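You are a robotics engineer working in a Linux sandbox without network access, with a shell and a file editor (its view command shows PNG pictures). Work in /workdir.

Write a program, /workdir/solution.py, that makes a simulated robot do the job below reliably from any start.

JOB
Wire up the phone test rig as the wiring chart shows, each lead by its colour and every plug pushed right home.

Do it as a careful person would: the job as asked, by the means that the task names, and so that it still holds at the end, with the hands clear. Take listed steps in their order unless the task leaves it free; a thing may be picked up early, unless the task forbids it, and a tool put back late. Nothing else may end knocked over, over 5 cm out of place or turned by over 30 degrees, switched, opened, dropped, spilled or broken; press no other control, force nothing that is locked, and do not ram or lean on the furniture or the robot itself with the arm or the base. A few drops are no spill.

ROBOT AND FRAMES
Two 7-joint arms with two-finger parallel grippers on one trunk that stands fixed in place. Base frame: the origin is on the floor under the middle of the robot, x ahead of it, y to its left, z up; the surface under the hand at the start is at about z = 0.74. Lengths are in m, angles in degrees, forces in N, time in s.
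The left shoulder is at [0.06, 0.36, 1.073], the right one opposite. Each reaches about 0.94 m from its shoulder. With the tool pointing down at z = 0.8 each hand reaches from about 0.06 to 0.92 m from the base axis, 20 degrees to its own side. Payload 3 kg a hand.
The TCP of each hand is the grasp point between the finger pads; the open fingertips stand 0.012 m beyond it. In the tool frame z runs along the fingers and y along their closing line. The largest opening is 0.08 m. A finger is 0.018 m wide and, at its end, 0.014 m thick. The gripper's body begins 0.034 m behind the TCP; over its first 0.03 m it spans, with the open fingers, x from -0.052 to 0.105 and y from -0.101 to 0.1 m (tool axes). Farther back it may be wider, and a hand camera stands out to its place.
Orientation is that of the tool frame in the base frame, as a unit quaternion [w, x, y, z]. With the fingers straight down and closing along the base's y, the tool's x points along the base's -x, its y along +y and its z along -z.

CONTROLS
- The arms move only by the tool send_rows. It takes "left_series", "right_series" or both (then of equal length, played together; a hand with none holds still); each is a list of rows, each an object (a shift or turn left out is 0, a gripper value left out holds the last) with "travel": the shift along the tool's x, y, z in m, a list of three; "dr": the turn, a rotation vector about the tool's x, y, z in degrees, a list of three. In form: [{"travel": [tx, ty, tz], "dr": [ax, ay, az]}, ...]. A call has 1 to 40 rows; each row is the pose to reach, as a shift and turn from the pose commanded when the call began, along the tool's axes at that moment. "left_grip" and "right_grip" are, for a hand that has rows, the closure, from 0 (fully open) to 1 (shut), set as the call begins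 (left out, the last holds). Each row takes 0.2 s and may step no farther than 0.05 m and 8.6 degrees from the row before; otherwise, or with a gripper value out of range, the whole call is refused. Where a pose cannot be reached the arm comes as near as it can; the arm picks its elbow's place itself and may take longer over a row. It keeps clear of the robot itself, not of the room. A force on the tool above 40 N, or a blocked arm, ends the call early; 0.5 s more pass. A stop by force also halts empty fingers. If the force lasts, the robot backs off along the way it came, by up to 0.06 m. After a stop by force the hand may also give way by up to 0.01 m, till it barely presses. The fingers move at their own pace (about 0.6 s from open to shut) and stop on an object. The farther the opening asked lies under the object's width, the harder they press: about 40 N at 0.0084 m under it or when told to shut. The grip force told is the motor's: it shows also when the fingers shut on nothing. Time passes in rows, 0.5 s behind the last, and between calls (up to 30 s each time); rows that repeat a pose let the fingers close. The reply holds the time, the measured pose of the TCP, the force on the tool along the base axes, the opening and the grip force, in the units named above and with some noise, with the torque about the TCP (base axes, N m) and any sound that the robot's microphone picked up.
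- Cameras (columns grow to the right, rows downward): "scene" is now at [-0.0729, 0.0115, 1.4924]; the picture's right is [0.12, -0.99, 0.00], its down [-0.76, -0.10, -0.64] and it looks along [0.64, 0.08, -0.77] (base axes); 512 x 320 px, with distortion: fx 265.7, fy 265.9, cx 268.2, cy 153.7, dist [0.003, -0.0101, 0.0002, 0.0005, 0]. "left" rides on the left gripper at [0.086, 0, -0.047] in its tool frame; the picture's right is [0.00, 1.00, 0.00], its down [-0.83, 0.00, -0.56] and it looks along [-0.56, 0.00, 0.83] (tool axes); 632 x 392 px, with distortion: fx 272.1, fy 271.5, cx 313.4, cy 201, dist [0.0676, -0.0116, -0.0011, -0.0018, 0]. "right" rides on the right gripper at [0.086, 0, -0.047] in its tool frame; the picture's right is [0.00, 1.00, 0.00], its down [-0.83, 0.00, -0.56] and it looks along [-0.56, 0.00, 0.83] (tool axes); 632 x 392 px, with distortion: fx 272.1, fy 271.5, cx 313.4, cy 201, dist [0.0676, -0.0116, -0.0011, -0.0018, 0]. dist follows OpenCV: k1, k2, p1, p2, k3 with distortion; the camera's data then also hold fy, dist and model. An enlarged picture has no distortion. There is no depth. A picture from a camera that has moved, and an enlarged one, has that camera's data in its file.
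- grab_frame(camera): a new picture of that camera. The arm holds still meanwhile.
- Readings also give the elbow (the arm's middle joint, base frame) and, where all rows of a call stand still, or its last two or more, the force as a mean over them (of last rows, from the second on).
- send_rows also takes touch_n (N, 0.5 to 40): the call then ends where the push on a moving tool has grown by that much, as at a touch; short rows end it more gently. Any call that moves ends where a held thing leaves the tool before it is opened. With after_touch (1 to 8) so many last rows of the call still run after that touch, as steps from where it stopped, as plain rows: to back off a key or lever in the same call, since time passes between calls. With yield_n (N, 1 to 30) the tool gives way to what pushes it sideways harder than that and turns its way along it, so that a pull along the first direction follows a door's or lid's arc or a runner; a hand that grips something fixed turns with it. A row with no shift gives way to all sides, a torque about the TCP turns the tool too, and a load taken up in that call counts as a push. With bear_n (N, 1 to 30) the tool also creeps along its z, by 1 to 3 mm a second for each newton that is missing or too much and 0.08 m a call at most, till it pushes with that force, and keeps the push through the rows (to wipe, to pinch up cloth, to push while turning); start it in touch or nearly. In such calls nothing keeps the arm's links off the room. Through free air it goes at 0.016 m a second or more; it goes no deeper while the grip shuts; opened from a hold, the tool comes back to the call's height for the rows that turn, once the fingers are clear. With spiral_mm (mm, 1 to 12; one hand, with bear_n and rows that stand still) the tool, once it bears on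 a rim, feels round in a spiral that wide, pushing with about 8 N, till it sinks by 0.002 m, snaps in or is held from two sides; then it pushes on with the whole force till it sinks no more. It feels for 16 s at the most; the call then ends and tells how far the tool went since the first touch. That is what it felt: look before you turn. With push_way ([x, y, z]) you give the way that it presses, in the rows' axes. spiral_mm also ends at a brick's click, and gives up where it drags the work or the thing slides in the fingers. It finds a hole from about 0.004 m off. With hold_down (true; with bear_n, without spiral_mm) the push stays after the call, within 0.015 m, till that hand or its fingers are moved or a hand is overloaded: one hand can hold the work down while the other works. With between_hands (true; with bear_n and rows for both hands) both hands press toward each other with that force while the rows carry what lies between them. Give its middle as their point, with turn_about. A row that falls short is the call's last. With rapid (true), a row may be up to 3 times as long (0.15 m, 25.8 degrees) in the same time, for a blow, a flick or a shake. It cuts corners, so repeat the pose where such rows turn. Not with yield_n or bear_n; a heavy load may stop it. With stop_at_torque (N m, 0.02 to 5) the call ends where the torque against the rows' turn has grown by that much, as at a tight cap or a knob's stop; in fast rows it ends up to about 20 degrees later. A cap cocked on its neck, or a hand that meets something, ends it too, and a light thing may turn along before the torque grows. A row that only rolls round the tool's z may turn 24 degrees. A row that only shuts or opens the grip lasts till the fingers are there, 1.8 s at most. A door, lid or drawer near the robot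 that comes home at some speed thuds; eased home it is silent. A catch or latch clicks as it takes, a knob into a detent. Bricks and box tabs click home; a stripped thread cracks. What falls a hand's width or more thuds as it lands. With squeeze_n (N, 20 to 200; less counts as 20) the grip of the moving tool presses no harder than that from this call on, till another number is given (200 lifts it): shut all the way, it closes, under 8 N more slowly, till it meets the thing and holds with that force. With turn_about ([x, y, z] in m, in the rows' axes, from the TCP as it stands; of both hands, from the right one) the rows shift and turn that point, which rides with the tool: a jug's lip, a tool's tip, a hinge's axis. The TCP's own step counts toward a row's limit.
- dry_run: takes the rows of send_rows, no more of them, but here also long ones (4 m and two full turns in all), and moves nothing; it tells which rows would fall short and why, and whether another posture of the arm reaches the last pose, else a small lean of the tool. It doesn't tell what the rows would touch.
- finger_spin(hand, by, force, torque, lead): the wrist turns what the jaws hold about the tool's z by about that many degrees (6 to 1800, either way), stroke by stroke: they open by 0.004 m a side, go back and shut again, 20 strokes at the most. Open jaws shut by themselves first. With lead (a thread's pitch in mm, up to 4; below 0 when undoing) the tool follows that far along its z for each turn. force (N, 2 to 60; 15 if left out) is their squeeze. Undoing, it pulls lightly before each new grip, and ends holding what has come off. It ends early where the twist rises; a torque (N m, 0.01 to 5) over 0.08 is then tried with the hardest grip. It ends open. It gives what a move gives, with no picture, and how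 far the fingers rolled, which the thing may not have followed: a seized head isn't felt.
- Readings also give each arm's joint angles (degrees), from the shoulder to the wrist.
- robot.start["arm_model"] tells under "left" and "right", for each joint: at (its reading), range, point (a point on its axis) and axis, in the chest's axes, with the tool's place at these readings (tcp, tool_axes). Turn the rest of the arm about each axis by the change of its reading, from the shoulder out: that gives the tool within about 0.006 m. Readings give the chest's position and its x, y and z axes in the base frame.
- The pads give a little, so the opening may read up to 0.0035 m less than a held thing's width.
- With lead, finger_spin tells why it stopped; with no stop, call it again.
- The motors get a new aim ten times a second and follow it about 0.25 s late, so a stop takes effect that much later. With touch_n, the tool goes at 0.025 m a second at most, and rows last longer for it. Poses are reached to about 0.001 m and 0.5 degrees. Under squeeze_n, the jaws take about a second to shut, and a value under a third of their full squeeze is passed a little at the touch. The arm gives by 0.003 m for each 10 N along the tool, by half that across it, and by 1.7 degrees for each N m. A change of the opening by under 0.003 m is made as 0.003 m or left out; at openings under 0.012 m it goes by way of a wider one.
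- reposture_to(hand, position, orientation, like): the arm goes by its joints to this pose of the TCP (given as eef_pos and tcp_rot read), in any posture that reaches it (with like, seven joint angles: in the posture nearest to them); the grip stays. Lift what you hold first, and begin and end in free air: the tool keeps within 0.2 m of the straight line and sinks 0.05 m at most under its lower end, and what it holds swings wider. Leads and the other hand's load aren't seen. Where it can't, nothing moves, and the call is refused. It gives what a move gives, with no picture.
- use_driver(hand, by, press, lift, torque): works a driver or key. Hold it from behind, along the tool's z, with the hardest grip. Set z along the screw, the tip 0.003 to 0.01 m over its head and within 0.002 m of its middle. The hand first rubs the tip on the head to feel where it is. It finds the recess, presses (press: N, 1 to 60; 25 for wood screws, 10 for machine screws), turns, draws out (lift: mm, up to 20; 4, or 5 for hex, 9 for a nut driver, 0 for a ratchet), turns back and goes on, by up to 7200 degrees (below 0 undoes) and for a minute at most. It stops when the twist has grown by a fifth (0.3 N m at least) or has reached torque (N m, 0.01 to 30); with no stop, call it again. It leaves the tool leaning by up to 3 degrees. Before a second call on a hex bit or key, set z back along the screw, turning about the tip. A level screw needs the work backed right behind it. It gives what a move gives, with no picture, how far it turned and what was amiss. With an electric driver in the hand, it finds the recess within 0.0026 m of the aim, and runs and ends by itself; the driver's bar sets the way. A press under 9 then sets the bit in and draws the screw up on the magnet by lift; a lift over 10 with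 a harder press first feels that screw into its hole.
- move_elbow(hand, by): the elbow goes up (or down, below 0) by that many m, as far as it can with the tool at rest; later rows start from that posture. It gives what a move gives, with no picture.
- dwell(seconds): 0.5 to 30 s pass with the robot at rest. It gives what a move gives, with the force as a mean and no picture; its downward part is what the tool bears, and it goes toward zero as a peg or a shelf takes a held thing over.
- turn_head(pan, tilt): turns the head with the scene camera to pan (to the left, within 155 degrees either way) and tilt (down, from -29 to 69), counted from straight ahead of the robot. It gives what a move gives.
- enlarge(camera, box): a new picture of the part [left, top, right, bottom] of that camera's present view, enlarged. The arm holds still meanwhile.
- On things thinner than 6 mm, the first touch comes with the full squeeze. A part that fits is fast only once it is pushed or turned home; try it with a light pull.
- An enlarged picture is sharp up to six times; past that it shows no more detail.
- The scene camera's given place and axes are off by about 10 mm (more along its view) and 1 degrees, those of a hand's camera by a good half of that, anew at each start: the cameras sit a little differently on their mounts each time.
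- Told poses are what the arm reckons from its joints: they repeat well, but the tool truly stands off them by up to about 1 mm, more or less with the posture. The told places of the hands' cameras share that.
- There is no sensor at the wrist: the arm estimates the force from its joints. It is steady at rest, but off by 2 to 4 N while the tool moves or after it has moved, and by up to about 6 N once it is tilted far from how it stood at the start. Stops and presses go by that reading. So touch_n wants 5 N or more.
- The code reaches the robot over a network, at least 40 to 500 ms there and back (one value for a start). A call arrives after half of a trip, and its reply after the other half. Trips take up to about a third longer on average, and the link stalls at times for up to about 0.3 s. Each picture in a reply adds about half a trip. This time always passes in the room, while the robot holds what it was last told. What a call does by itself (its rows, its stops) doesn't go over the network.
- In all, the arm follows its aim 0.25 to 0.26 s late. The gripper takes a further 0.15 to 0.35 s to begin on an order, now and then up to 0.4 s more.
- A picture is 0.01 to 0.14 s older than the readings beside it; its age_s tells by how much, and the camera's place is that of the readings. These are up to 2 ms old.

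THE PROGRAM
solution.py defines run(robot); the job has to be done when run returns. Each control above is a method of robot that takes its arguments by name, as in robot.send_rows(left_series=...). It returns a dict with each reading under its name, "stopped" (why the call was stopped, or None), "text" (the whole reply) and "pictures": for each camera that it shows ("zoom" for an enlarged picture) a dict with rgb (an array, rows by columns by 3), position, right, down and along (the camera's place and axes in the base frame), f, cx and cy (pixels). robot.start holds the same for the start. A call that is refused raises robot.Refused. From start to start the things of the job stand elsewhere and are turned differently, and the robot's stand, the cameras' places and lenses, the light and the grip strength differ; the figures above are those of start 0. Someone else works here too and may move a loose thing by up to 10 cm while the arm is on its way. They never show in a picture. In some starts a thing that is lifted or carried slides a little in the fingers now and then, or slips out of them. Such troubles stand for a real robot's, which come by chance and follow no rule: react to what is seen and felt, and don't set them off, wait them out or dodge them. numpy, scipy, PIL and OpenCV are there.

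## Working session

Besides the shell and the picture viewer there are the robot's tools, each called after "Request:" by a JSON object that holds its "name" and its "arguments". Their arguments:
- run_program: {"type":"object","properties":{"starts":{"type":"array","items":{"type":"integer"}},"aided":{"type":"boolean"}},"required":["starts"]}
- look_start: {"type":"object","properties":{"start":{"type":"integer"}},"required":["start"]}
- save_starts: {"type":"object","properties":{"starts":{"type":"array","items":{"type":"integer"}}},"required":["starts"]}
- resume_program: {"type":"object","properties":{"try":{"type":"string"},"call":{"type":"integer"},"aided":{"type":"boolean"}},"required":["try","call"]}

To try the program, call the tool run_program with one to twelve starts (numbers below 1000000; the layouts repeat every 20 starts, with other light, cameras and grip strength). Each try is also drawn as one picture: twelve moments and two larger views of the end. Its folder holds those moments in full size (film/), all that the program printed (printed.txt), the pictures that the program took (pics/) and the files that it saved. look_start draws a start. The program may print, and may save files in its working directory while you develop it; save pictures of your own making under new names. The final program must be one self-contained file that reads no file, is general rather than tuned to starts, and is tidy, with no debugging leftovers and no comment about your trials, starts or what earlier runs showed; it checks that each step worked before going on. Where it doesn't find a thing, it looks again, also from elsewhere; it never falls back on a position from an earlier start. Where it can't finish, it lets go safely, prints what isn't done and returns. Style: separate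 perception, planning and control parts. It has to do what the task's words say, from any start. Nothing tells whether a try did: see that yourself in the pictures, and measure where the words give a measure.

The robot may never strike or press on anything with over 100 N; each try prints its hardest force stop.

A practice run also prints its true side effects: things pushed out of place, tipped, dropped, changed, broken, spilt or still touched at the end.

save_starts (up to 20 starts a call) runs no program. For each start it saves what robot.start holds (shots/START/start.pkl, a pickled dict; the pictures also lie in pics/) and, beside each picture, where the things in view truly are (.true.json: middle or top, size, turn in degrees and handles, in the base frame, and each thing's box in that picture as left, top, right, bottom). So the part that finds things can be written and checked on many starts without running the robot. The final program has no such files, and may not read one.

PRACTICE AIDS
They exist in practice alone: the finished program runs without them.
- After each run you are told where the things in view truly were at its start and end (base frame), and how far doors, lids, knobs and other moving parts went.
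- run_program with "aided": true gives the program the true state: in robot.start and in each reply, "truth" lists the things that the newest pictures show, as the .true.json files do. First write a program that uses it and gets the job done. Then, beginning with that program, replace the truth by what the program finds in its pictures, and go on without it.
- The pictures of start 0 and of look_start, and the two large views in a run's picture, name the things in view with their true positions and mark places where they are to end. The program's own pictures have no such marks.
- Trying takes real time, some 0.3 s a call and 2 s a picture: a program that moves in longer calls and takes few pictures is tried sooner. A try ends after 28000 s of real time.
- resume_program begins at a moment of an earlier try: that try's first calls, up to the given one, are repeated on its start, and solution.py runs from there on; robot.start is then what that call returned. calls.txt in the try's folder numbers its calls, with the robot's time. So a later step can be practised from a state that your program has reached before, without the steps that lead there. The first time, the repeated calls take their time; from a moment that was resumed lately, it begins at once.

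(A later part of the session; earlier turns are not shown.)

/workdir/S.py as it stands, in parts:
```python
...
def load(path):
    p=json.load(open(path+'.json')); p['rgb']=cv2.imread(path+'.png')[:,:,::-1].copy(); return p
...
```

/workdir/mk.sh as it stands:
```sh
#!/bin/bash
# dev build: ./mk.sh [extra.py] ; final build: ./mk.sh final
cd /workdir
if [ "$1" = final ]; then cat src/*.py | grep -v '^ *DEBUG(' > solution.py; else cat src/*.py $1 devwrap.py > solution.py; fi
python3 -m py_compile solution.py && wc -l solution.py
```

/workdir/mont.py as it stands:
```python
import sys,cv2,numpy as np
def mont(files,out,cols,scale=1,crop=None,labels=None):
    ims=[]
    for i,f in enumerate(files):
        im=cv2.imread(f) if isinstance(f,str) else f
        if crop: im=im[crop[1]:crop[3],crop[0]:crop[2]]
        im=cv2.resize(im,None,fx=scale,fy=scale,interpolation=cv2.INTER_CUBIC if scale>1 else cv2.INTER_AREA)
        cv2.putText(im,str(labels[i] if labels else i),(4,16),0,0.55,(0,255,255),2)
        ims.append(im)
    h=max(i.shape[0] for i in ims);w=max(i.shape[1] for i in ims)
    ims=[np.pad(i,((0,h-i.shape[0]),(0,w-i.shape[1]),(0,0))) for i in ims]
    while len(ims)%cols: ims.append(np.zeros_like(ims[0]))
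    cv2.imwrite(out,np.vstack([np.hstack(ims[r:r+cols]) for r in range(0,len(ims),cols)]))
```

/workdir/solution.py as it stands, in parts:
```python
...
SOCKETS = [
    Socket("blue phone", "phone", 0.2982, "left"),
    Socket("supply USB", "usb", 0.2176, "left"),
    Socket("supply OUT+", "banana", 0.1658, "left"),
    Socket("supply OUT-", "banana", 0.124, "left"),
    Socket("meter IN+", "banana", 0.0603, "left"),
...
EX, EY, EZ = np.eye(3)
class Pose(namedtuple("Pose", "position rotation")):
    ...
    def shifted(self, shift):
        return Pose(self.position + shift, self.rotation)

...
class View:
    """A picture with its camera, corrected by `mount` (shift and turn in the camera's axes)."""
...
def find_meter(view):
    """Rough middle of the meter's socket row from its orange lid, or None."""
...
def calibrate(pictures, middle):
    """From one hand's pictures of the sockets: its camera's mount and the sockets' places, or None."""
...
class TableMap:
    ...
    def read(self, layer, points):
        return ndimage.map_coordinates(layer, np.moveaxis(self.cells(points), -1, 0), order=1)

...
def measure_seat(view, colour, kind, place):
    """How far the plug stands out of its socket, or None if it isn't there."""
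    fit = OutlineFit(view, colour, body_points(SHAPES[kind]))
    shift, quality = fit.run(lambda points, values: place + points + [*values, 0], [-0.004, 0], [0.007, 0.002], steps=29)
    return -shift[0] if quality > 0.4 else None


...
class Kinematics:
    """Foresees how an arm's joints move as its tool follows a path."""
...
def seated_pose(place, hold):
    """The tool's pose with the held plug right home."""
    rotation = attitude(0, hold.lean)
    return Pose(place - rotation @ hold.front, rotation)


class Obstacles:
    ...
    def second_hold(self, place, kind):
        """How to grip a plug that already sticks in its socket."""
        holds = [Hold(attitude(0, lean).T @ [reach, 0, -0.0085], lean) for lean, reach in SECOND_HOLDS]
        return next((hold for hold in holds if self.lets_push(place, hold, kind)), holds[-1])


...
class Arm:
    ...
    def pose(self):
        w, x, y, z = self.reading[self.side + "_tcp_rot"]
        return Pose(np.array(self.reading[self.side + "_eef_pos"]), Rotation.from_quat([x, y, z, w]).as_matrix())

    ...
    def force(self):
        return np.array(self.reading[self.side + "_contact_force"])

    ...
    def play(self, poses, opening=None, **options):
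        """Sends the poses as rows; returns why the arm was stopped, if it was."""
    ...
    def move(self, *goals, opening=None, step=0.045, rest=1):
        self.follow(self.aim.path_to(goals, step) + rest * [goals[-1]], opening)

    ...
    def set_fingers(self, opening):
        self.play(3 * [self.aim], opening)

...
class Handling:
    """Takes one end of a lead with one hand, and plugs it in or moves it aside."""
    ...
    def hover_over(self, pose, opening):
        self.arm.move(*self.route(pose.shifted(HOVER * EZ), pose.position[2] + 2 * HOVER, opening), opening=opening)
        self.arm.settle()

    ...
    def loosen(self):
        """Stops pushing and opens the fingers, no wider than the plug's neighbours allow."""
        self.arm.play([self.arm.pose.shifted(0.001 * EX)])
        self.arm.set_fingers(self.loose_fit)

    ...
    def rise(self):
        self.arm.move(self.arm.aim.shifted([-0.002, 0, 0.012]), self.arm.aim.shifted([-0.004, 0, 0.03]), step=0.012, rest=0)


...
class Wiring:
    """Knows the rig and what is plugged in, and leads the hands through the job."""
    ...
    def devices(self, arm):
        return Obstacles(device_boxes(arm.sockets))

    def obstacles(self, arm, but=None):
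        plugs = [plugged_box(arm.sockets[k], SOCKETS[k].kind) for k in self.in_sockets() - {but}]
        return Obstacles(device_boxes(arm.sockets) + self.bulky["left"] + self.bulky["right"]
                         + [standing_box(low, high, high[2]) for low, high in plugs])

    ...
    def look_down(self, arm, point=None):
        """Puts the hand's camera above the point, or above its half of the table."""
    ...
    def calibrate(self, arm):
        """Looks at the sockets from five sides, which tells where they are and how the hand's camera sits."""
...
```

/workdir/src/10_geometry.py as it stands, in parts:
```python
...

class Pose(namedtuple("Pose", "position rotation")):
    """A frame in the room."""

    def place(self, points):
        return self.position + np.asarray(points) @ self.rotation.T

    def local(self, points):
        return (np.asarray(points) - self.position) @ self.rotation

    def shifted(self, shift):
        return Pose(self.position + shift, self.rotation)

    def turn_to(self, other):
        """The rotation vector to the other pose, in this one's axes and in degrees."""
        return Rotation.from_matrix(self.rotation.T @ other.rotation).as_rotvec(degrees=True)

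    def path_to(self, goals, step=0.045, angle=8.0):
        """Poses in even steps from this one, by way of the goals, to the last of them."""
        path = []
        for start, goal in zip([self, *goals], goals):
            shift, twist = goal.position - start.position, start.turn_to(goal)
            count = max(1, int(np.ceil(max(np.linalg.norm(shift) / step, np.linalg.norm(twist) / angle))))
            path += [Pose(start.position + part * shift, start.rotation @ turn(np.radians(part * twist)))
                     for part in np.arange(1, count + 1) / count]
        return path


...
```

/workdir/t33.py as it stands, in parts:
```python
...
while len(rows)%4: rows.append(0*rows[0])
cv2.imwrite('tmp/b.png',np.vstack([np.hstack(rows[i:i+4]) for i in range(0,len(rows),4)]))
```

View /workdir/runs/023_start64/film.png

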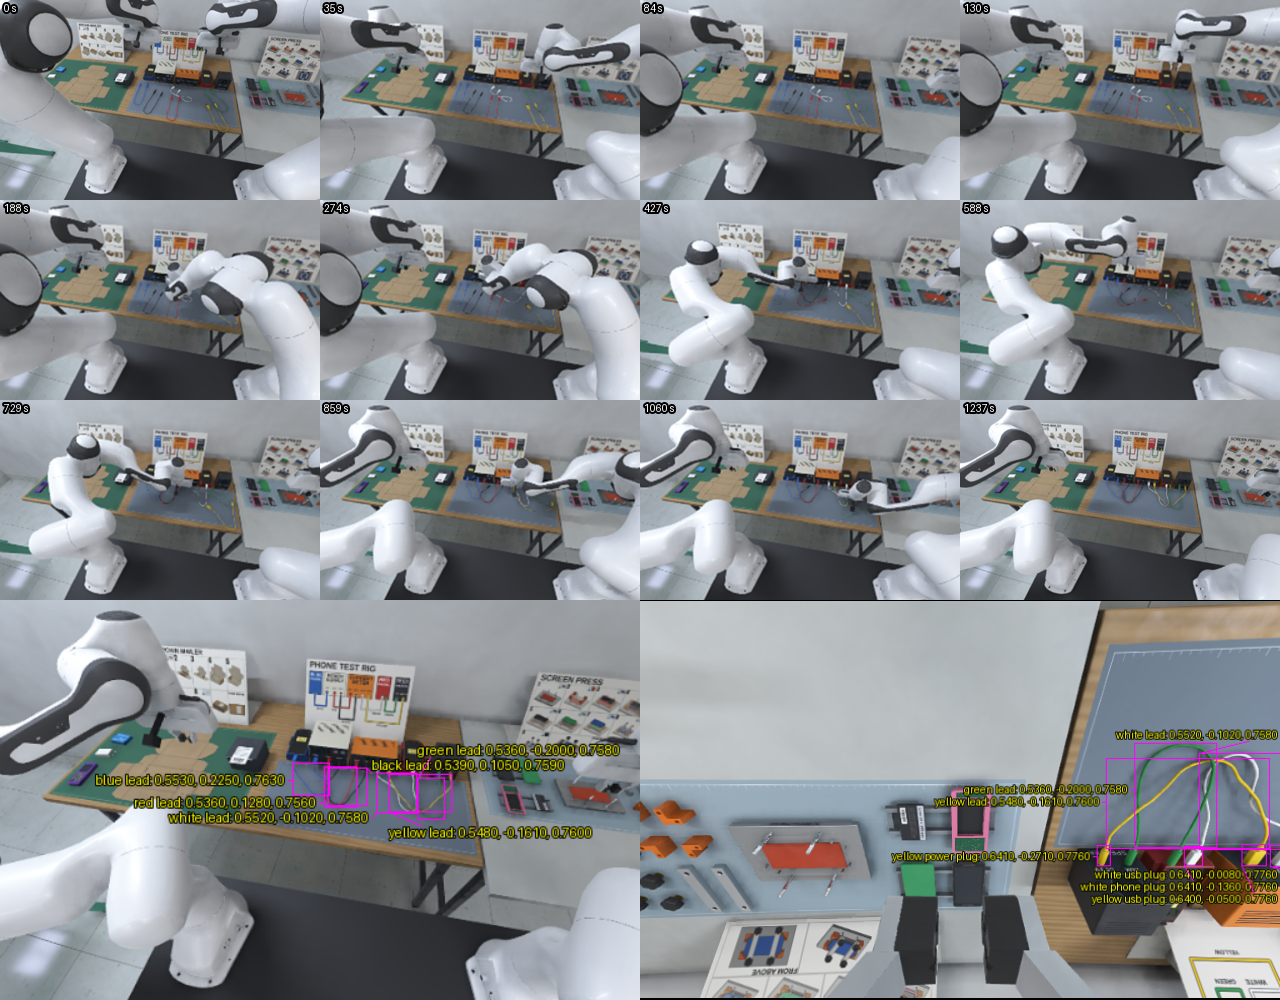

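```bash
cd /workdir && cat > t34.py <<'EOF'
# final close-ups of the yellow USB plug and the two green plugs, from the pictures of final-build runs
import sys, glob, json, cv2, numpy as np
rows=[]
for run in sys.argv[1:]:
    zs=sorted(glob.glob(run+'/pics/*_zoom.json'), key=lambda f:int(f.split('/')[-1].split('_')[0]))[-12:]
    ys=[json.load(open(z))['position'][1] for z in zs]
    right=zs[:6] if ys[0]<ys[6] else zs[6:]
    ims=[]
    for n,k in ((1,7),(3,9),(4,10)):
        im=cv2.imread(right[n][:-4]+'png'); h,w=im.shape[:2]
        im=cv2.resize(np.ascontiguousarray(im[:,w//2-h//3:w//2+h//3]),(150,225),interpolation=cv2.INTER_AREA); cv2.putText(im,f'{run.split("start")[-1]}:{k}',(3,218),0,0.5,(0,255,255),1); ims.append(im)
    rows.append(np.hstack(ims))
while len(rows)%3: rows.append(0*rows[0])
cv2.imwrite('tmp/b.png',np.vstack([np.hstack(rows[i:i+3]) for i in range(0,len(rows),3)]))
EOF
python3 t34.py runs/023_*
```

```text
(no output)
```

View /workdir/tmp/b.png

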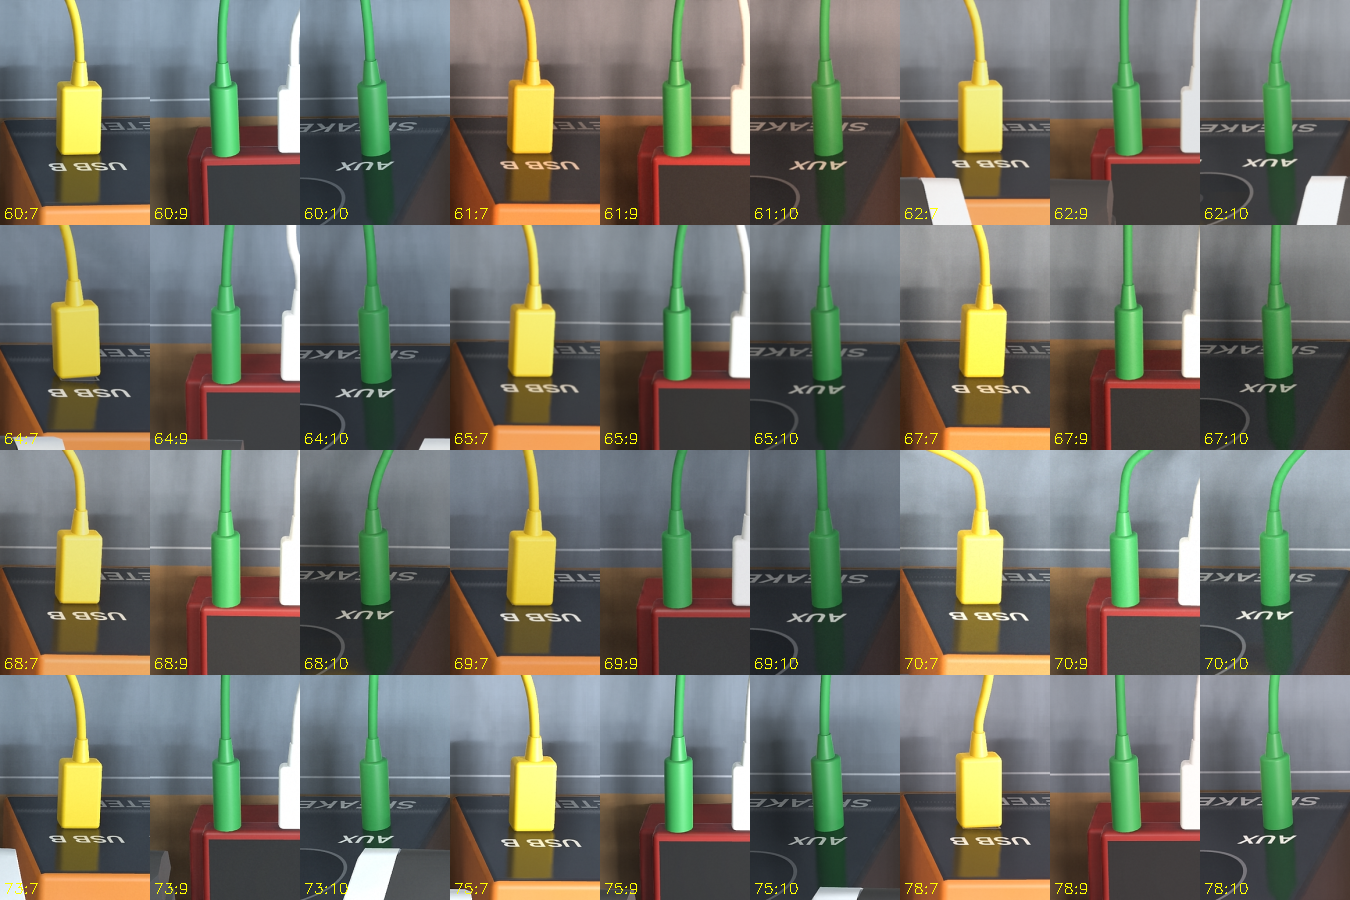

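```bash
cd /workdir && cat S.py | head -40; cat > t35.py <<'EOF'
# recalibrates from a run's own pictures and measures the twelve final seats
import sys, glob, json, cv2, numpy as np
import solution as s
def load(f):
    d=json.load(open(f)); d['rgb']=cv2.imread(f[:-4]+'png')[:,:,::-1].copy(); return d
for run in sys.argv[1:]:
    fs=sorted(glob.glob(run+'/pics/*.json'), key=lambda f:int(f.split('/')[-1].split('_')[0]))
    scene=[f for f in fs if 'scene' in f][-1]
    meter=s.find_meter(s.View(load(scene)))
    zs=[f for f in fs if 'zoom' in f]
    cal={}
    i=fs.index(scene)+2
    cal['right']=s.calibrate([load(f) for f in fs[i:i+5]],meter)
    j=[n for n,f in enumerate(fs) if n>i and 'left' in f.split('/')[-1]][0]
    cal['left']=s.calibrate([load(f) for f in fs[j-5:j]],meter)
    last=[load(f) for f in zs[-12:]]
    if last[0]['position'][1]<last[6]['position'][1]: last=last[6:]+last[:6]
    cols=['blue','blue','red','black','red','black','white','yellow','white','green','green','yellow']
    outs=[]
    for k,p in enumerate(last):
        mount,places=cal[s.SOCKETS[k].hand]
        o=s.measure_seat(s.View(p,mount),cols[k],s.SOCKETS[k].kind,places[k])
        outs.append('  --' if o is None else f'{1000*o:4.1f}')
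    print(run,' '.join(outs))
EOF
python3 t35.py runs/023_*
```

```text
import glob as _g, json, pickle, time
DBG={}
def DEBUG(**k): DBG.update(k)
for _f in sorted(_g.glob('/workdir/src/*.py')): exec(compile(open(_f).read(),_f,'exec'))
from mont import mont
np.set_printoptions(precision=4,suppress=True,linewidth=200)
def load(path):
    p=json.load(open(path+'.json')); p['rgb']=cv2.imread(path+'.png')[:,:,::-1].copy(); return p
CAM_AXES=np.array([[0,1,0],[-0.828,0,-0.5607],[-0.5607,0,0.828]]).T
def toolframe(l,h):
    st=l['state']; q=st[h+'_tcp_rot']
    return np.array(st[h+'_eef_pos']),Rotation.from_quat([*q[1:],q[0]]).as_matrix()
def tri(obs):
    A=np.zeros((3,3));b=np.zeros(3)
    for v,uv in obs:
        d=unit(v.rays([uv])[0]); M=np.eye(3)-np.outer(d,d); A+=M;b+=M@v.position
    return np.linalg.solve(A,b)
def true_plug(t):
    c,k=t['name'].split()[:2]; s=SHAPES[k]; yaw=wrap(t['yaw']+90)
    return Plug(c,k,np.array(t['centre'])+heading(yaw)*((0.009+s.length+s.tip)/2-s.tip),yaw,1)
def draw_pts(im,v,pts,col=(0,255,0)):
    w,n=outline(v,pts)
    for p in v.project(w@pts): cv2.circle(im,(int(p[0]*8),int(p[1]*8)),6,col,-1,cv2.LINE_AA,3)
def plug_pts(p): return p.front+body_points(SHAPES[p.kind])@turn(np.radians(p.yaw)*EZ).T
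KINDS={'blue':['phone','usb'],'red':['banana'],'black':['banana'],'white':['usb','phone'],'yellow':['usb','power'],'green':['audio']}
def DEBUG(tag,**k): DBG[tag]=k
def getlog(run):
    L=sum((pickle.load(open(f,'rb')) for f in sorted(_g.glob(f'/workdir/runs/{run}/log*.pkl'))),[])
    return Lazy(L)
class Lazy(list):
    def __getitem__(s,i):
        l=list.__getitem__(s,i)
        if l['pic']['rgb'].ndim<3: l['pic']['rgb']=cv2.imdecode(l['pic']['rgb'],1)
        return l
runs/023_start60 -4.8  0.0 -0.8 -0.8 -0.7 -0.6 -0.6 -0.6 -0.3 -0.7 -1.0 -1.0
runs/023_start61 -0.5 -0.3 -1.2 -1.2 -1.0 -1.0 -0.6 -0.8 -0.6 -0.9 -1.1 -1.4
runs/023_start62 -0.5 -0.7 -1.4 -1.3 -1.2 -1.1 -0.9 -0.9 -0.9 -1.0 -1.0 -1.0
runs/023_start64 -0.0  0.6 -0.6 -0.4 -0.4 -0.1 -1.0  0.1 -1.1 -1.4 -1.5 -1.4
runs/023_start65 -0.7 -0.9 -1.5 -1.4 -1.2 -1.1 -0.3 -0.8 -0.3 -0.7 -0.9 -0.9
runs/023_start67 -5.5 -0.7 -1.3 -1.3 -1.2 -1.0 -0.6 -1.0 -0.6 -0.8 -1.0 -1.4
runs/023_start68 -5.4 -0.6 -1.1 -1.1 -1.0 -0.9 -0.8 -0.6 -0.7 -1.0 -1.0 -1.3
runs/023_start69 -5.2 -0.4 -1.2 -1.1 -1.1 -1.1 -1.1 -1.0 -0.9 -0.9 -1.1 -1.0
runs/023_start70 -0.1  0.4 -0.5 -0.3 -0.4 -0.2 -0.7 -0.9 -0.9 -0.9 -1.1 -1.1
runs/023_start73 -1.1 -0.9 -1.5 -1.4 -1.2 -1.0 -1.3 -1.5 -0.9 -0.9 -1.0 -1.0
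runs/023_start75 -0.9 -0.9 -1.5 -1.5 -1.4 -1.2 -0.8 -1.5 -0.9 -0.9 -1.4 -1.4
runs/023_start78 -1.0 -1.2 -2.0 -1.9 -1.9 -1.6 -0.5 -0.0 -0.6 -0.7 -0.9 -1.3
```

View /workdir/runs/023_start64/pics/702_zoom.png

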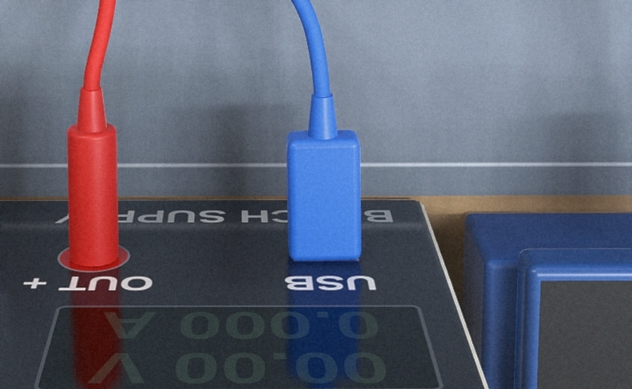

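```bash
cd /workdir && cat mkres.py; cat devwrap.py; ls shots; python3 - <<'EOF'
import glob,json,cv2,numpy as np
ims=[]
for run in ('60','67','68','61'):
    zs=sorted(glob.glob(f'runs/023_start{run}/pics/*_zoom.json'), key=lambda f:int(f.split('/')[-1].split('_')[0]))[-12:]
    ys=[json.load(open(z))['position'][1] for z in zs]
    left=zs[6:] if ys[0]<ys[6] else zs[:6]
    im=cv2.imread(left[0][:-4]+'png'); ims.append(im[:,160:480])
cv2.imwrite('tmp/b.png',np.hstack(ims))
EOF
```

```text
# mkres.py RUN PIC : writes res.py, which goes on from the state at that picture; prints the call to resume at
from S import *
import sys,base64,re
run,p=sys.argv[1],int(sys.argv[2]); L=getlog(run); G=[list.__getitem__(L,i) for i in range(len(L))]
st=pickle.load(open(f'shots/{run.split("start")[1]}/start.pkl','rb'))
st['pictures']={k:{**v,'rgb':np.zeros(v['rgb'].shape,bool)} for k,v in st['pictures'].items()}; st.pop('truth',None)
cal={l['cam']:(l['mount'],l['sockets']) for l in G if l.get('sockets') is not None}
ins=next(G[i]['ins'] for i in range(p,0,-1) if G[i].get('ins') is not None)
import zlib
open('res.py','w').write(f'''
import pickle,base64,zlib
def run(robot):
    st,cal,ins=pickle.loads(zlib.decompress(base64.b64decode({base64.b64encode(zlib.compress(pickle.dumps((st,cal,ins))))!r})))
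    robot.start={{**st,**robot.start,'pictures':st['pictures']}}
    w=Wiring(robot); w.colours='blue blue red black red black white yellow white green green yellow'.split()
    w.mates=[next(n for n,o in enumerate(w.colours) if o==c and n!=k) for k,c in enumerate(w.colours)]
    for side,a in w.arms.items(): a.mount,a.sockets=cal[side]; a.kinematics=Kinematics(st,side)
    w.meter=a.sockets.mean(0)-np.mean([s.offset for s in SOCKETS])*EY; w.plugged=set(ins)
    w.study_scene=lambda:None; w.calibrate=lambda a:None
    globals()['MOST_STEPS']={sys.argv[3] if len(sys.argv)>3 else 12}
    w.run(); print('open',set(range(12))-w.plugged)
''')
print([l[:60] for l in open(f'runs/{run}/calls.txt') if re.search('grab_frame|enlarge',l)][p],ins)


# ---- development only
import pickle as _pk, traceback as _tb, time as _time
np.set_printoptions(precision=4,suppress=True,linewidth=250)
_OUT=open('out.txt','w'); _LOG=[]; _ST={'t':0,'n':0}
def _fmt(v):
    if isinstance(v,(float,np.floating)): return f'{v:.4g}'
    if isinstance(v,np.ndarray): return str(np.round(v,4 if abs(v).max()<1.2 else 1))
    return str(v).replace('np.float64','').replace('array','').replace('\n','')
def DEBUG(tag,**k):
    print(f"{_ST['t']:.0f}s c{_ST['n']} p{len(_LOG)-1} {tag}",*[f'{a}={_fmt(b)}' for a,b in k.items()],file=_OUT,flush=True)
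class _Rec:
    def __init__(s,r): s._r=r; s.start=r.start; s.Refused=r.Refused
    def __getattr__(s,name):
        def call(**k):
            import sys
            r=getattr(s._r,name)(**k); _ST['n']+=1; _ST['t']=r.get('time',_ST['t'])
            if name in('grab_frame','enlarge'):
                f=sys._getframe(1); loc={}
                if f.f_code.co_name=='look':
                    arm=f.f_locals['self']; loc={'ins':sorted(f.f_back.f_locals['self'].in_sockets()) if hasattr(f.f_back.f_locals.get('self'),'in_sockets') else None,'mount':arm.mount,'pose':tuple(arm.pose),'gap':arm.opening,'sockets':arm.sockets,'joints':arm.joints,'bulky':getattr(f.f_back.f_locals.get('self'),'bulky',None)}; f=f.f_back
                for a in('hold','plug','guess','k','kind'):
                    if a in f.f_locals and isinstance(f.f_locals[a],(tuple,int,str,np.integer)): v=f.f_locals[a]; loc[a]=tuple(v) if isinstance(v,tuple) else v
                p=dict(r['pictures']['zoom' if name=='enlarge' else k['camera']]); p['rgb']=cv2.imencode('.png',p['rgb'])[1]
                _LOG.append(dict(cam=k['camera'],tag=f.f_code.co_name,pic=p,truth=r.get('truth'),t=_ST['t'],**loc))
            elif r.get('stopped') or r.get('heard'): DEBUG('  >>',stopped=r.get('stopped'),heard=r.get('heard'))
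            return r
        return call
_run=run
def run(robot):
    try: _run(_Rec(robot))
    except Exception: print(_tb.format_exc()[-600:]); _tb.print_exc(file=_OUT)
    finally:
        DEBUG('finished',cpu=_time.process_time()); [_pk.dump(_LOG[i:i+70],open(f'log{i//70}.pkl','wb')) for i in range(0,len(_LOG),70)]
0
1
10
11
12
13
14
15
16
17
18
19
2
3
4
44
5
6
7
8
9
```

View /workdir/tmp/b.png

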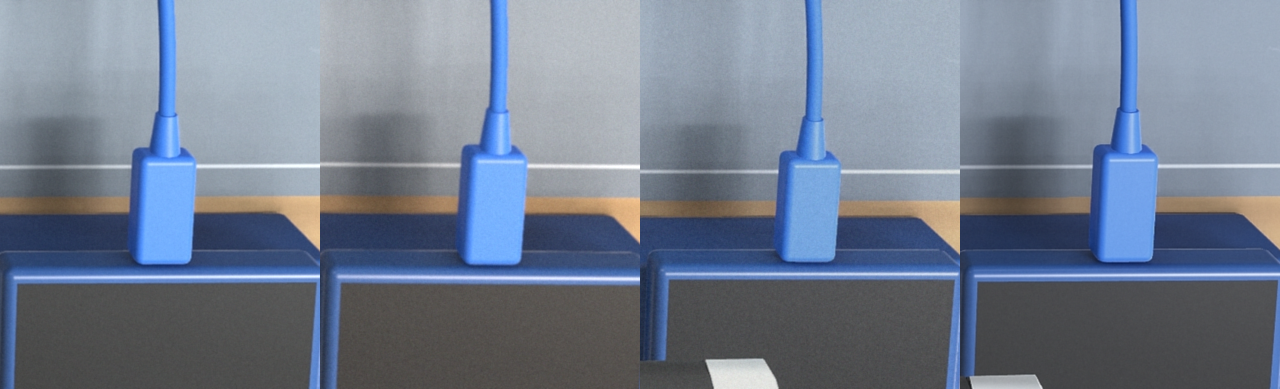

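Request:
{"name": "save_starts", "arguments": {"starts": [64,78]}}

```text
shots/64: start.pkl, pics/000_scene.true.json, pics/000_right.true.json, pics/000_left.true.json
shots/78: start.pkl, pics/000_scene.true.json, pics/000_right.true.json, pics/000_left.true.json
```

```bash
cd /workdir && cp solution.py tmp/solution_v9_final.py && cat > mkres2.py <<'EOF'
# mkres2.py RUN BODYFILE : harness for the end state of a final-build run, recalibrated from its pictures
from S import *
import sys,base64,zlib,glob
run=sys.argv[1]
st=pickle.load(open(f'shots/{run.split("start")[1]}/start.pkl','rb'))
st['pictures']={k:{**v,'rgb':np.zeros(v['rgb'].shape,bool)} for k,v in st['pictures'].items()}; st.pop('truth',None)
fs=[f[:-5] for f in sorted(glob.glob(f'runs/{run}/pics/*.json'), key=lambda f:int(f.split('/')[-1].split('_')[0]))]
scene=[f for f in fs if 'scene' in f][-1]; meter=find_meter(View(load(scene))); i=fs.index(scene)+2
j=[n for n,f in enumerate(fs) if n>i and 'left' in f.split('/')[-1]][0]
cal={'right':calibrate([load(f) for f in fs[i:i+5]],meter),'left':calibrate([load(f) for f in fs[j-5:j]],meter)}
open('res.py','w').write(f'''
import pickle,base64,zlib
def run(robot):
    st,cal=pickle.loads(zlib.decompress(base64.b64decode({base64.b64encode(zlib.compress(pickle.dumps((st,cal))))!r})))
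    robot.start={{**st,**robot.start,'pictures':st['pictures']}}
    w=Wiring(robot); w.colours='blue blue red black red black white yellow white green green yellow'.split()
    w.mates=[next(n for n,o in enumerate(w.colours) if o==c and n!=k) for k,c in enumerate(w.colours)]
    for side,a in w.arms.items(): a.mount,a.sockets=cal[side]; a.kinematics=Kinematics(st,side)
    w.meter=a.sockets.mean(0)-np.mean([s.offset for s in SOCKETS])*EY; w.plugged=set(range(12))
    w.study_scene=lambda:None; w.calibrate=lambda a:None
'''+open(sys.argv[2]).read())
EOF
cat > body1.py <<'EOF'
    arm=w.arms['right']; k=7
    def tr(tag,name='yellow usb plug'):
        r=robot.grab_frame(camera='right')
        t=[t for t in r['truth'] if t['name']==name]
        print(tag,[(np.round(q['centre'],5).tolist(),round(q['yaw'],1)) for q in t],'x %.4f'%arm.pose.position[0],'f',np.round(arm.force,1),arm.sounds)
    w.look_down(arm); tr('before')
    h=Handling(arm,k,w.colours[k],w.devices(arm),w.obstacles(arm,k),[SOCKETS[n] for n in range(12) if n!=k])
    out=0.001
    seat=seated_pose(h.place,h.devices.second_hold(h.place,h.kind))
    h.hover_over(seat.shifted(-out*EX),h.loose_fit)
    arm.move(seat.shifted(-out*EX),step=0.006,rest=2); h.idle_force=arm.force; tr('down')
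    arm.set_fingers(0.0); tr('gripped')
    for i in range(8):
        arm.play(2*[arm.aim.shifted(0.0008*EX)]); tr('push')
    for i in range(30):
        arm.play(2*[arm.aim.shifted(-0.0006*EX)]); tr('pull')
        if 'pop' in arm.sounds: break
    for i in range(3):
        arm.play(2*[arm.aim.shifted(-0.0006*EX)]); tr('pull')
    for i in range(30):
        arm.play(2*[arm.aim.shifted(0.0006*EX)]); tr('push')
        if arm.sounds[-1:]==['snap'] and h.idle_force[0]-arm.force[0]>22: break
    h.loosen(); h.rise(); w.look_down(arm); tr('after')
EOF
python3 mkres2.py 023_start64 body1.py && ./mk.sh res.py
```

```text
1904 solution.py
```

Request:
{"name": "resume_program", "arguments": {"try": "023_start64", "call": 656, "aided": true}}

```text
start 64: the program ran to its end; ended at 1380 s after 147 calls; force stops 1, the hardest at 40 N; side effects: none; picture: runs/025_start64/film.png
truly, at the start (base frame, m): blue lead middle [0.492, 0.331, 0.742]; blue phone plug middle [0.599, 0.36, 0.744], turned -89.0 degrees; blue usb plug middle [0.6, 0.304, 0.744], turned -89.0 degrees; red lead middle [0.407, 0.077, 0.742]; red banana plug middle [0.519, 0.101, 0.745], turned -92.0 degrees; red banana plug middle [0.517, 0.045, 0.745], turned -92.0 degrees; black lead middle [0.434, 0.232, 0.742]; black banana plug middle [0.549, 0.233, 0.745], turned -104.0 degrees; black banana plug middle [0.536, 0.179, 0.745], turned -104.0 degrees; white lead middle [0.539, 0.036, 0.742]; white usb plug middle [0.614, 0.105, 0.744], turned -119.0 degrees; white phone plug middle [0.587, 0.056, 0.744], turned -119.0 degrees; yellow lead middle [0.389, -0.221, 0.742]; yellow usb plug middle [0.477, -0.153, 0.744], turned -67.0 degrees; yellow power plug middle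 [0.5, -0.204, 0.745], turned -67.0 degrees; green lead middle [0.518, -0.226, 0.743]
truly, at the end (base frame, m): blue lead middle [0.544, 0.236, 0.76]; blue phone plug middle [0.641, 0.311, 0.776], turned -89.0 degrees; blue usb plug middle [0.641, 0.229, 0.776], turned -89.0 degrees; red lead middle [0.502, 0.154, 0.749]; red banana plug middle [0.643, 0.178, 0.776], turned -90.0 degrees; red banana plug middle [0.518, 0.017, 0.746], turned -152.0 degrees; black lead middle [0.541, 0.117, 0.758]; black banana plug middle [0.624, 0.138, 0.759], turned -104.0 degrees; black banana plug middle [0.643, 0.034, 0.776], turned -90.0 degrees; white lead middle [0.541, -0.068, 0.748]; white usb plug middle [0.601, 0.065, 0.744], turned -83.0 degrees; white phone plug middle [0.641, -0.137, 0.776], turned -91.0 degrees; yellow lead middle [0.531, -0.143, 0.751]; yellow usb plug middle [0.641, -0.048, 0.777], turned -90.0 degrees; yellow power plug middle [0.58, -0.299, 0.746], turned -151.0 degrees; green lead middle [0.585, -0.256, 0.744]

pull [([0.629, -0.048, 0.777], -90.0)] x 0.6248 f [-0.8 -0.2 -0.2] ['pop']
push [([0.629, -0.048, 0.777], -90.0)] x 0.6248 f [-0.8 -0.2 -0.1] ['pop']
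push [([0.63, -0.048, 0.776], -90.0)] x 0.6257 f [-1.1  0.4 -0.8] ['pop']
push [([0.631, -0.048, 0.776], -90.0)] x 0.6265 f [-1.9  0.2 -0.7] ['pop']
push [([0.631, -0.048, 0.776], -90.0)] x 0.6266 f [-2.   0.2 -0.7] ['pop']
push [([0.632, -0.048, 0.777], -90.0)] x 0.6277 f [-2.9 -0.7 -0.4] ['pop']
push [([0.633, -0.048, 0.777], -90.0)] x 0.6285 f [-4.7 -1.3 -0.4] ['pop']
push [([0.633, -0.048, 0.777], -90.0)] x 0.6285 f [-5.1 -1.  -0.4] ['pop']
push [([0.633, -0.048, 0.777], -90.0)] x 0.6289 f [-5.7 -1.5 -0.4] ['pop']
push [([0.633, -0.048, 0.777], -90.0)] x 0.6288 f [-6.3  0.2 -0.6] ['pop']
push [([0.634, -0.048, 0.777], -90.0)] x 0.6298 f [-6.9  0.6 -0.6] ['pop']
push [([0.634, -0.048, 0.777], -90.0)] x 0.6302 f [-8.6 -0.1 -0.6] ['pop']
push [([0.634, -0.048, 0.777], -90.0)] x 0.6302 f [-8.6 -0.2 -0.6] ['pop']
push [([0.634, -0.048, 0.777], -90.0)] x 0.6302 f [-9.8 -0.6 -0.4] ['pop']
push [([0.634, -0.048, 0.777], -90.0)] x 0.6303 f [-12.8  -1.8   0. ] ['pop']
push [([0.636, -0.048, 0.777], -90.0)] x 0.6313 f [-13.2  -2.2   0.2] ['pop']
push [([0.636, -0.048, 0.777], -90.0)] x 0.6313 f [-13.1  -2.2   0.2] ['pop']
push [([0.636, -0.048, 0.777], -90.0)] x 0.6313 f [-16.1  -2.9   0.6] ['pop']
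push [([0.636, -0.048, 0.777], -90.0)] x 0.6313 f [-16.   -3.    0.7] ['pop']
push [([0.638, -0.048, 0.777], -90.0)] x 0.6332 f [-13.3  -2.   -0.2] ['pop']
push [([0.638, -0.048, 0.777], -90.0)] x 0.6341 f [-13.2  -1.7   0.2] ['pop']
push [([0.638, -0.048, 0.777], -90.0)] x 0.6341 f [-15.9  -2.9   1. ] ['pop']
push [([0.638, -0.048, 0.777], -90.0)] x 0.6341 f [-16.   -3.    0.8] ['pop']
push [([0.638, -0.048, 0.777], -90.0)] x 0.6342 f [-18.7  -4.3   1.5] ['pop']
push [([0.638, -0.048, 0.777], -90.0)] x 0.6342 f [-21.6  -5.7   2. ] ['pop']
push [([0.638, -0.048, 0.777], -90.0)] x 0.6343 f [-21.4  -5.6   2.1] ['pop']
push [([0.641, -0.048, 0.777], -90.0)] x 0.6363 f [-17.8  -2.5   0.2] ['pop', 'snap']
push [([0.641, -0.048, 0.777], -90.0)] x 0.6367 f [-19.2  -4.4   1.4] ['pop', 'snap']
push [([0.641, -0.048, 0.777], -90.0)] x 0.6367 f [-22.2  -5.9   2. ] ['pop', 'snap']
push [([0.641, -0.048, 0.777], -90.0)] x 0.6367 f [-22.2  -5.8   1.9] ['pop', 'snap']
push [([0.641, -0.048, 0.777], -90.0)] x 0.6367 f [-24.7  -5.    2. ] ['pop', 'snap']
after [([0.641, -0.048, 0.777], -90.0)] x 0.5831 f [-2.4 -1.3 -0.5] ['pop', 'snap']
```

```bash
cd /workdir && head -48 runs/025_start64/printed.txt | cut -c1-150; cat runs/025_start64/out.txt | head -20; ls runs/025_start64/pics | head -5
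```

```text
before [([0.641, -0.048, 0.777], -89.0)] x 0.5846 f [-3.2 -0.9 -0.9] []
down [([0.641, -0.048, 0.777], -89.0)] x 0.6368 f [-2.1  0.2  1. ] []
gripped [([0.641, -0.048, 0.777], -89.0)] x 0.6367 f [-2.2  1.1  1.3] []
push [([0.641, -0.048, 0.777], -89.0)] x 0.6367 f [-5.1 -0.3  1.9] []
push [([0.641, -0.048, 0.777], -89.0)] x 0.6367 f [-5.1 -0.3  1.8] []
push [([0.641, -0.048, 0.777], -90.0)] x 0.6368 f [-7.9 -1.7  2.5] []
push [([0.641, -0.048, 0.777], -89.0)] x 0.6368 f [-10.4  -1.1   2.5] []
push [([0.641, -0.048, 0.777], -90.0)] x 0.6368 f [-13.   -2.2   3. ] []
push [([0.641, -0.048, 0.777], -90.0)] x 0.6369 f [-15.9  -3.4   3.5] []
push [([0.641, -0.048, 0.777], -90.0)] x 0.6368 f [-15.9  -3.4   3.4] []
push [([0.641, -0.048, 0.777], -90.0)] x 0.6369 f [-18.9  -4.9   4. ] []
pull [([0.641, -0.048, 0.777], -90.0)] x 0.6369 f [-18.9  -4.9   3.9] []
pull [([0.641, -0.048, 0.777], -90.0)] x 0.6369 f [-16.1  -3.7   3.4] []
pull [([0.641, -0.048, 0.777], -90.0)] x 0.6369 f [-16.1  -3.7   3.4] []
pull [([0.641, -0.048, 0.777], -90.0)] x 0.6369 f [-13.3  -2.4   3. ] []
pull [([0.641, -0.048, 0.777], -90.0)] x 0.6368 f [-11.   -0.7   2. ] []
pull [([0.641, -0.048, 0.777], -90.0)] x 0.6368 f [-11.   -0.7   1.8] []
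pull [([0.641, -0.048, 0.777], -90.0)] x 0.6368 f [-8.   0.6  1.4] []
pull [([0.641, -0.048, 0.777], -90.0)] x 0.6368 f [-5.4 -0.3  1.4] []
pull [([0.641, -0.048, 0.777], -90.0)] x 0.6368 f [-5.5 -0.2  1.3] []
pull [([0.641, -0.048, 0.777], -90.0)] x 0.6368 f [-2.5  0.6  1.2] []
pull [([0.641, -0.048, 0.777], -90.0)] x 0.6368 f [1.  1.5 1.2] []
pull [([0.641, -0.048, 0.777], -90.0)] x 0.6368 f [0.9 1.5 1.2] []
pull [([0.641, -0.048, 0.777], -90.0)] x 0.6368 f [3.9 2.8 1.2] []
pull [([0.641, -0.048, 0.777], -90.0)] x 0.6368 f [3.9 2.8 1.1] []
pull [([0.641, -0.048, 0.777], -90.0)] x 0.6367 f [6.8 4.1 1.2] []
pull [([0.641, -0.048, 0.777], -90.0)] x 0.6367 f [10.   5.5  1.2] []
pull [([0.641, -0.048, 0.777], -90.0)] x 0.6367 f [9.8 5.5 1.2] []
pull [([0.641, -0.048, 0.777], -90.0)] x 0.6366 f [12.3  4.8  1.3] []
pull [([0.641, -0.048, 0.777], -90.0)] x 0.6366 f [12.3  4.7  1.1] []
pull [([0.641, -0.048, 0.777], -90.0)] x 0.6365 f [15.3  6.   1.2] []
pull [([0.641, -0.048, 0.777], -90.0)] x 0.6365 f [15.2  5.9  1.3] []
pull [([0.637, -0.048, 0.777], -90.0)] x 0.6336 f [10.3  4.7  1.1] []
pull [([0.636, -0.048, 0.777], -90.0)] x 0.6318 f [6.8 2.7 1.3] []
pull [([0.636, -0.048, 0.777], -90.0)] x 0.6317 f [9.7 3.8 1.2] []
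pull [([0.636, -0.048, 0.777], -90.0)] x 0.6317 f [9.7 3.9 1.2] []
pull [([0.631, -0.048, 0.777], -90.0)] x 0.6265 f [-0.1  0.8  0.3] ['pop']
pull [([0.63, -0.048, 0.777], -90.0)] x 0.6258 f [0.1 0.4 0.5] ['pop']
pull [([0.63, -0.048, 0.777], -90.0)] x 0.6258 f [0.1 0.4 0.6] ['pop']
pull [([0.629, -0.048, 0.777], -90.0)] x 0.6248 f [-0.8 -0.2 -0.2] ['pop']
push [([0.629, -0.048, 0.777], -90.0)] x 0.6248 f [-0.8 -0.2 -0.1] ['pop']
push [([0.63, -0.048, 0.776], -90.0)] x 0.6257 f [-1.1  0.4 -0.8] ['pop']
push [([0.631, -0.048, 0.776], -90.0)] x 0.6265 f [-1.9  0.2 -0.7] ['pop']
push [([0.631, -0.048, 0.776], -90.0)] x 0.6266 f [-2.   0.2 -0.7] ['pop']
push [([0.632, -0.048, 0.777], -90.0)] x 0.6277 f [-2.9 -0.7 -0.4] ['pop']
push [([0.633, -0.048, 0.777], -90.0)] x 0.6285 f [-4.7 -1.3 -0.4] ['pop']
push [([0.633, -0.048, 0.777], -90.0)] x 0.6285 f [-5.1 -1.  -0.4] ['pop']
push [([0.633, -0.048, 0.777], -90.0)] x 0.6289 f [-5.7 -1.5 -0.4] ['pop']
1306s c74 p35   >> stopped=None heard=pop
1358s c132 p64   >> stopped=None heard=snap
1379s c147 p70 finished cpu=2.251
717_right.json
717_right.png
721_right.json
721_right.png
723_right.json
```

View /workdir/runs/025_start64/film.png

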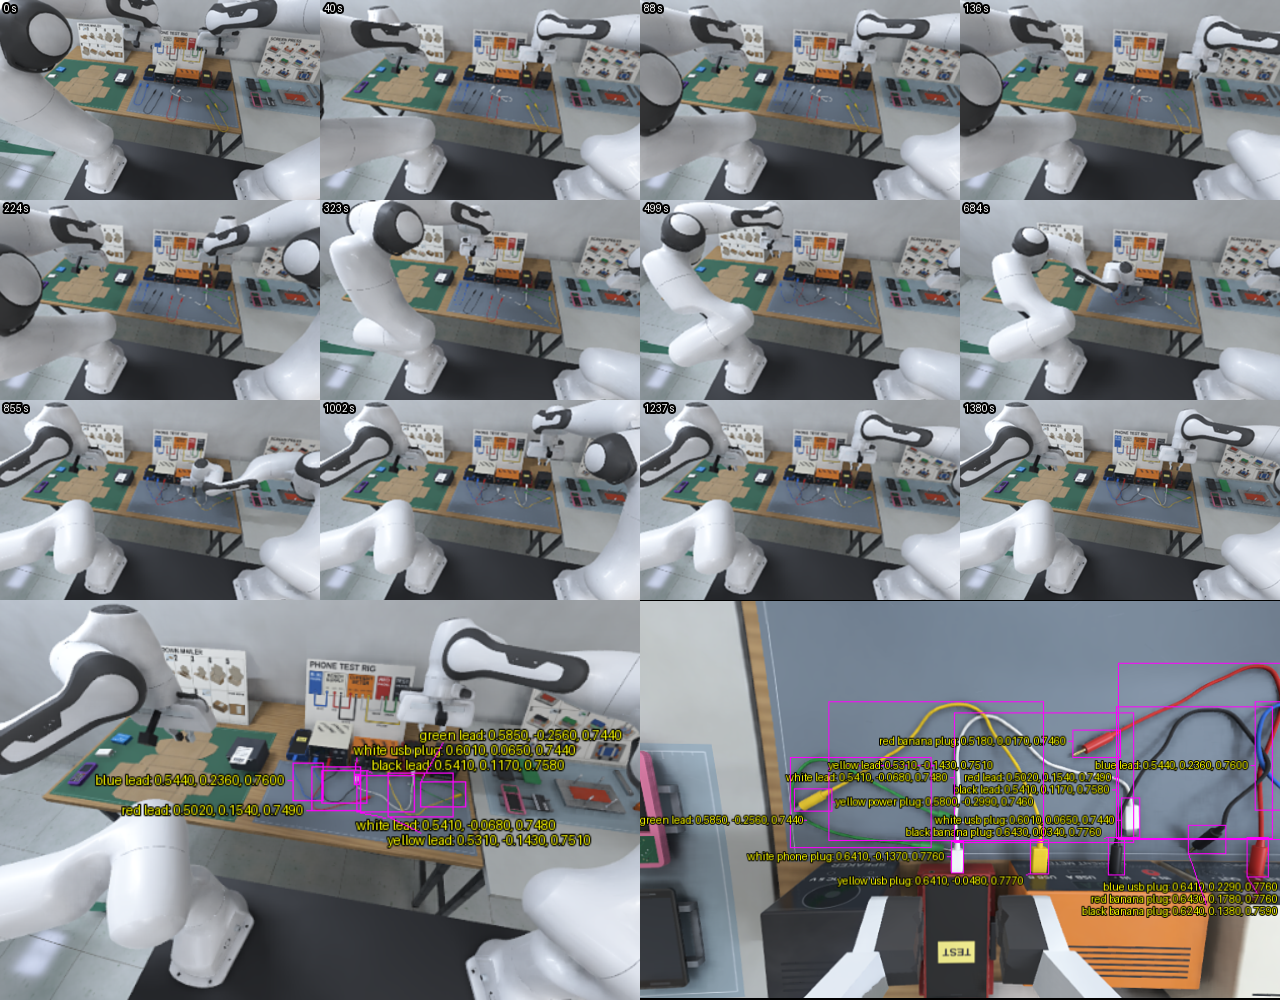

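```bash
cd /workdir && cp tmp/solution_v9_final.py solution.py && cat > t36.py <<'EOF'
# caches calibrations and the final twelve close-ups of runs
from S import *
import glob,sys
out={}
for run in sorted(glob.glob('runs/019_*')+glob.glob('runs/020_*')+glob.glob('runs/023_*')):
    if run.endswith('start44'): continue
    fs=[f[:-5] for f in sorted(glob.glob(f'{run}/pics/*.json'), key=lambda f:int(f.split('/')[-1].split('_')[0]))]
    if not fs: print(run,'no pics'); continue
    scene=[f for f in fs if 'scene' in f][-1]; meter=find_meter(View(load(scene))); i=fs.index(scene)+2
    j=[n for n,f in enumerate(fs) if n>i and 'left' in f.split('/')[-1]][0]
    cal={'right':calibrate([load(f) for f in fs[i:i+5]],meter),'left':calibrate([load(f) for f in fs[j-5:j]],meter)}
    last=[f for f in fs if 'zoom' in f][-12:]
    if load(last[0])['position'][1]<load(last[6])['position'][1]: last=last[6:]+last[:6]
    out[run]=(cal,last); print(run,[np.round(cal[h][1].mean(0),4) for h in cal if cal[h]],flush=True)
pickle.dump(out,open('tmp/finals.pkl','wb'))
EOF
time python3 t36.py
```

```text
runs/019_start21 [array([0.7053, 0.0584, 0.7761]), array([0.7043, 0.0589, 0.7764])]
runs/019_start23 [array([ 0.6048, -0.0415,  0.7771]), array([ 0.6065, -0.041 ,  0.7778])]
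runs/019_start24 [array([0.6552, 0.0082, 0.7766]), array([0.6538, 0.0088, 0.7753])]
runs/019_start25 [array([0.6042, 0.0585, 0.7761]), array([0.6056, 0.0588, 0.7762])]
runs/019_start26 [array([0.656 , 0.0094, 0.7791]), array([0.6545, 0.0093, 0.7759])]
runs/019_start27 [array([0.7045, 0.0084, 0.7761]), array([0.7062, 0.0087, 0.7761])]
runs/019_start30 [array([ 0.6046, -0.1411,  0.7759]), array([ 0.6056, -0.1408,  0.7757])]
runs/019_start31 [array([0.6545, 0.0086, 0.7764]), array([0.6553, 0.0085, 0.7767])]
runs/019_start32 [array([ 0.7054, -0.0426,  0.7769]), array([ 0.7038, -0.041 ,  0.7746])]
runs/019_start33 [array([0.6547, 0.0092, 0.7767]), array([0.6547, 0.009 , 0.7764])]
runs/019_start37 [array([ 0.6546, -0.0915,  0.7779]), array([ 0.6556, -0.0907,  0.7759])]
runs/019_start38 [array([ 0.6546, -0.0915,  0.7768]), array([ 0.6554, -0.0911,  0.7756])]
runs/020_start20 [array([ 0.7035, -0.0421,  0.7752]), array([ 0.7052, -0.0416,  0.7769])]
runs/020_start22 [array([0.6055, 0.058 , 0.7768]), array([0.6049, 0.0589, 0.7759])]
runs/020_start28 [array([ 0.6042, -0.0414,  0.7758]), array([ 0.6055, -0.0411,  0.7753])]
runs/020_start29 [array([ 0.6033, -0.0414,  0.7762]), array([ 0.6048, -0.0412,  0.7761])]
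runs/020_start34 [array([ 0.6046, -0.1418,  0.7766]), array([ 0.6053, -0.1425,  0.7753])]
runs/020_start35 [array([ 0.7042, -0.0414,  0.7762]), array([ 0.7054, -0.0415,  0.777 ])]
runs/020_start36 [array([ 0.6042, -0.0416,  0.7761]), array([ 0.6047, -0.0417,  0.7754])]
runs/020_start39 [array([0.7048, 0.0574, 0.7756]), array([0.7054, 0.0591, 0.7769])]
runs/020_start50 [array([ 0.604 , -0.1418,  0.7762]), array([ 0.6051, -0.1411,  0.7764])]
runs/020_start53 [array([0.6551, 0.0094, 0.7771]), array([0.6553, 0.0097, 0.7764])]
runs/020_start58 [array([ 0.6551, -0.0922,  0.7765]), array([ 0.6531, -0.0919,  0.7748])]
runs/023_start60 [array([ 0.7047, -0.0411,  0.776 ]), array([ 0.7046, -0.0415,  0.7761])]
runs/023_start61 [array([0.7046, 0.0578, 0.7764]), array([0.7042, 0.059 , 0.7752])]
runs/023_start62 [array([0.6043, 0.0584, 0.7768]), array([0.6047, 0.059 , 0.776 ])]
runs/023_start64 [array([0.6548, 0.008 , 0.7769]), array([0.6549, 0.0092, 0.7747])]
runs/023_start65 [array([0.6039, 0.0582, 0.7749]), array([0.604 , 0.059 , 0.7753])]
runs/023_start67 [array([0.7045, 0.0078, 0.776 ]), array([0.7054, 0.0077, 0.7761])]
runs/023_start68 [array([ 0.6044, -0.0414,  0.7772]), array([ 0.6052, -0.0405,  0.7754])]
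runs/023_start69 [array([ 0.604 , -0.0417,  0.7762]), array([ 0.6042, -0.0416,  0.7749])]
runs/023_start70 [array([ 0.6049, -0.1417,  0.7762]), array([ 0.6044, -0.1402,  0.7772])]
runs/023_start73 [array([0.6548, 0.0086, 0.7776]), array([0.6547, 0.0091, 0.7766])]
runs/023_start75 [array([ 0.7037, -0.0419,  0.7762]), array([ 0.7049, -0.0416,  0.7762])]
runs/023_start78 [array([ 0.6544, -0.0922,  0.7757]), array([ 0.6542, -0.0917,  0.7758])]
real	6m20.686s
user	5m49.468s
sys	0m30.659s
```

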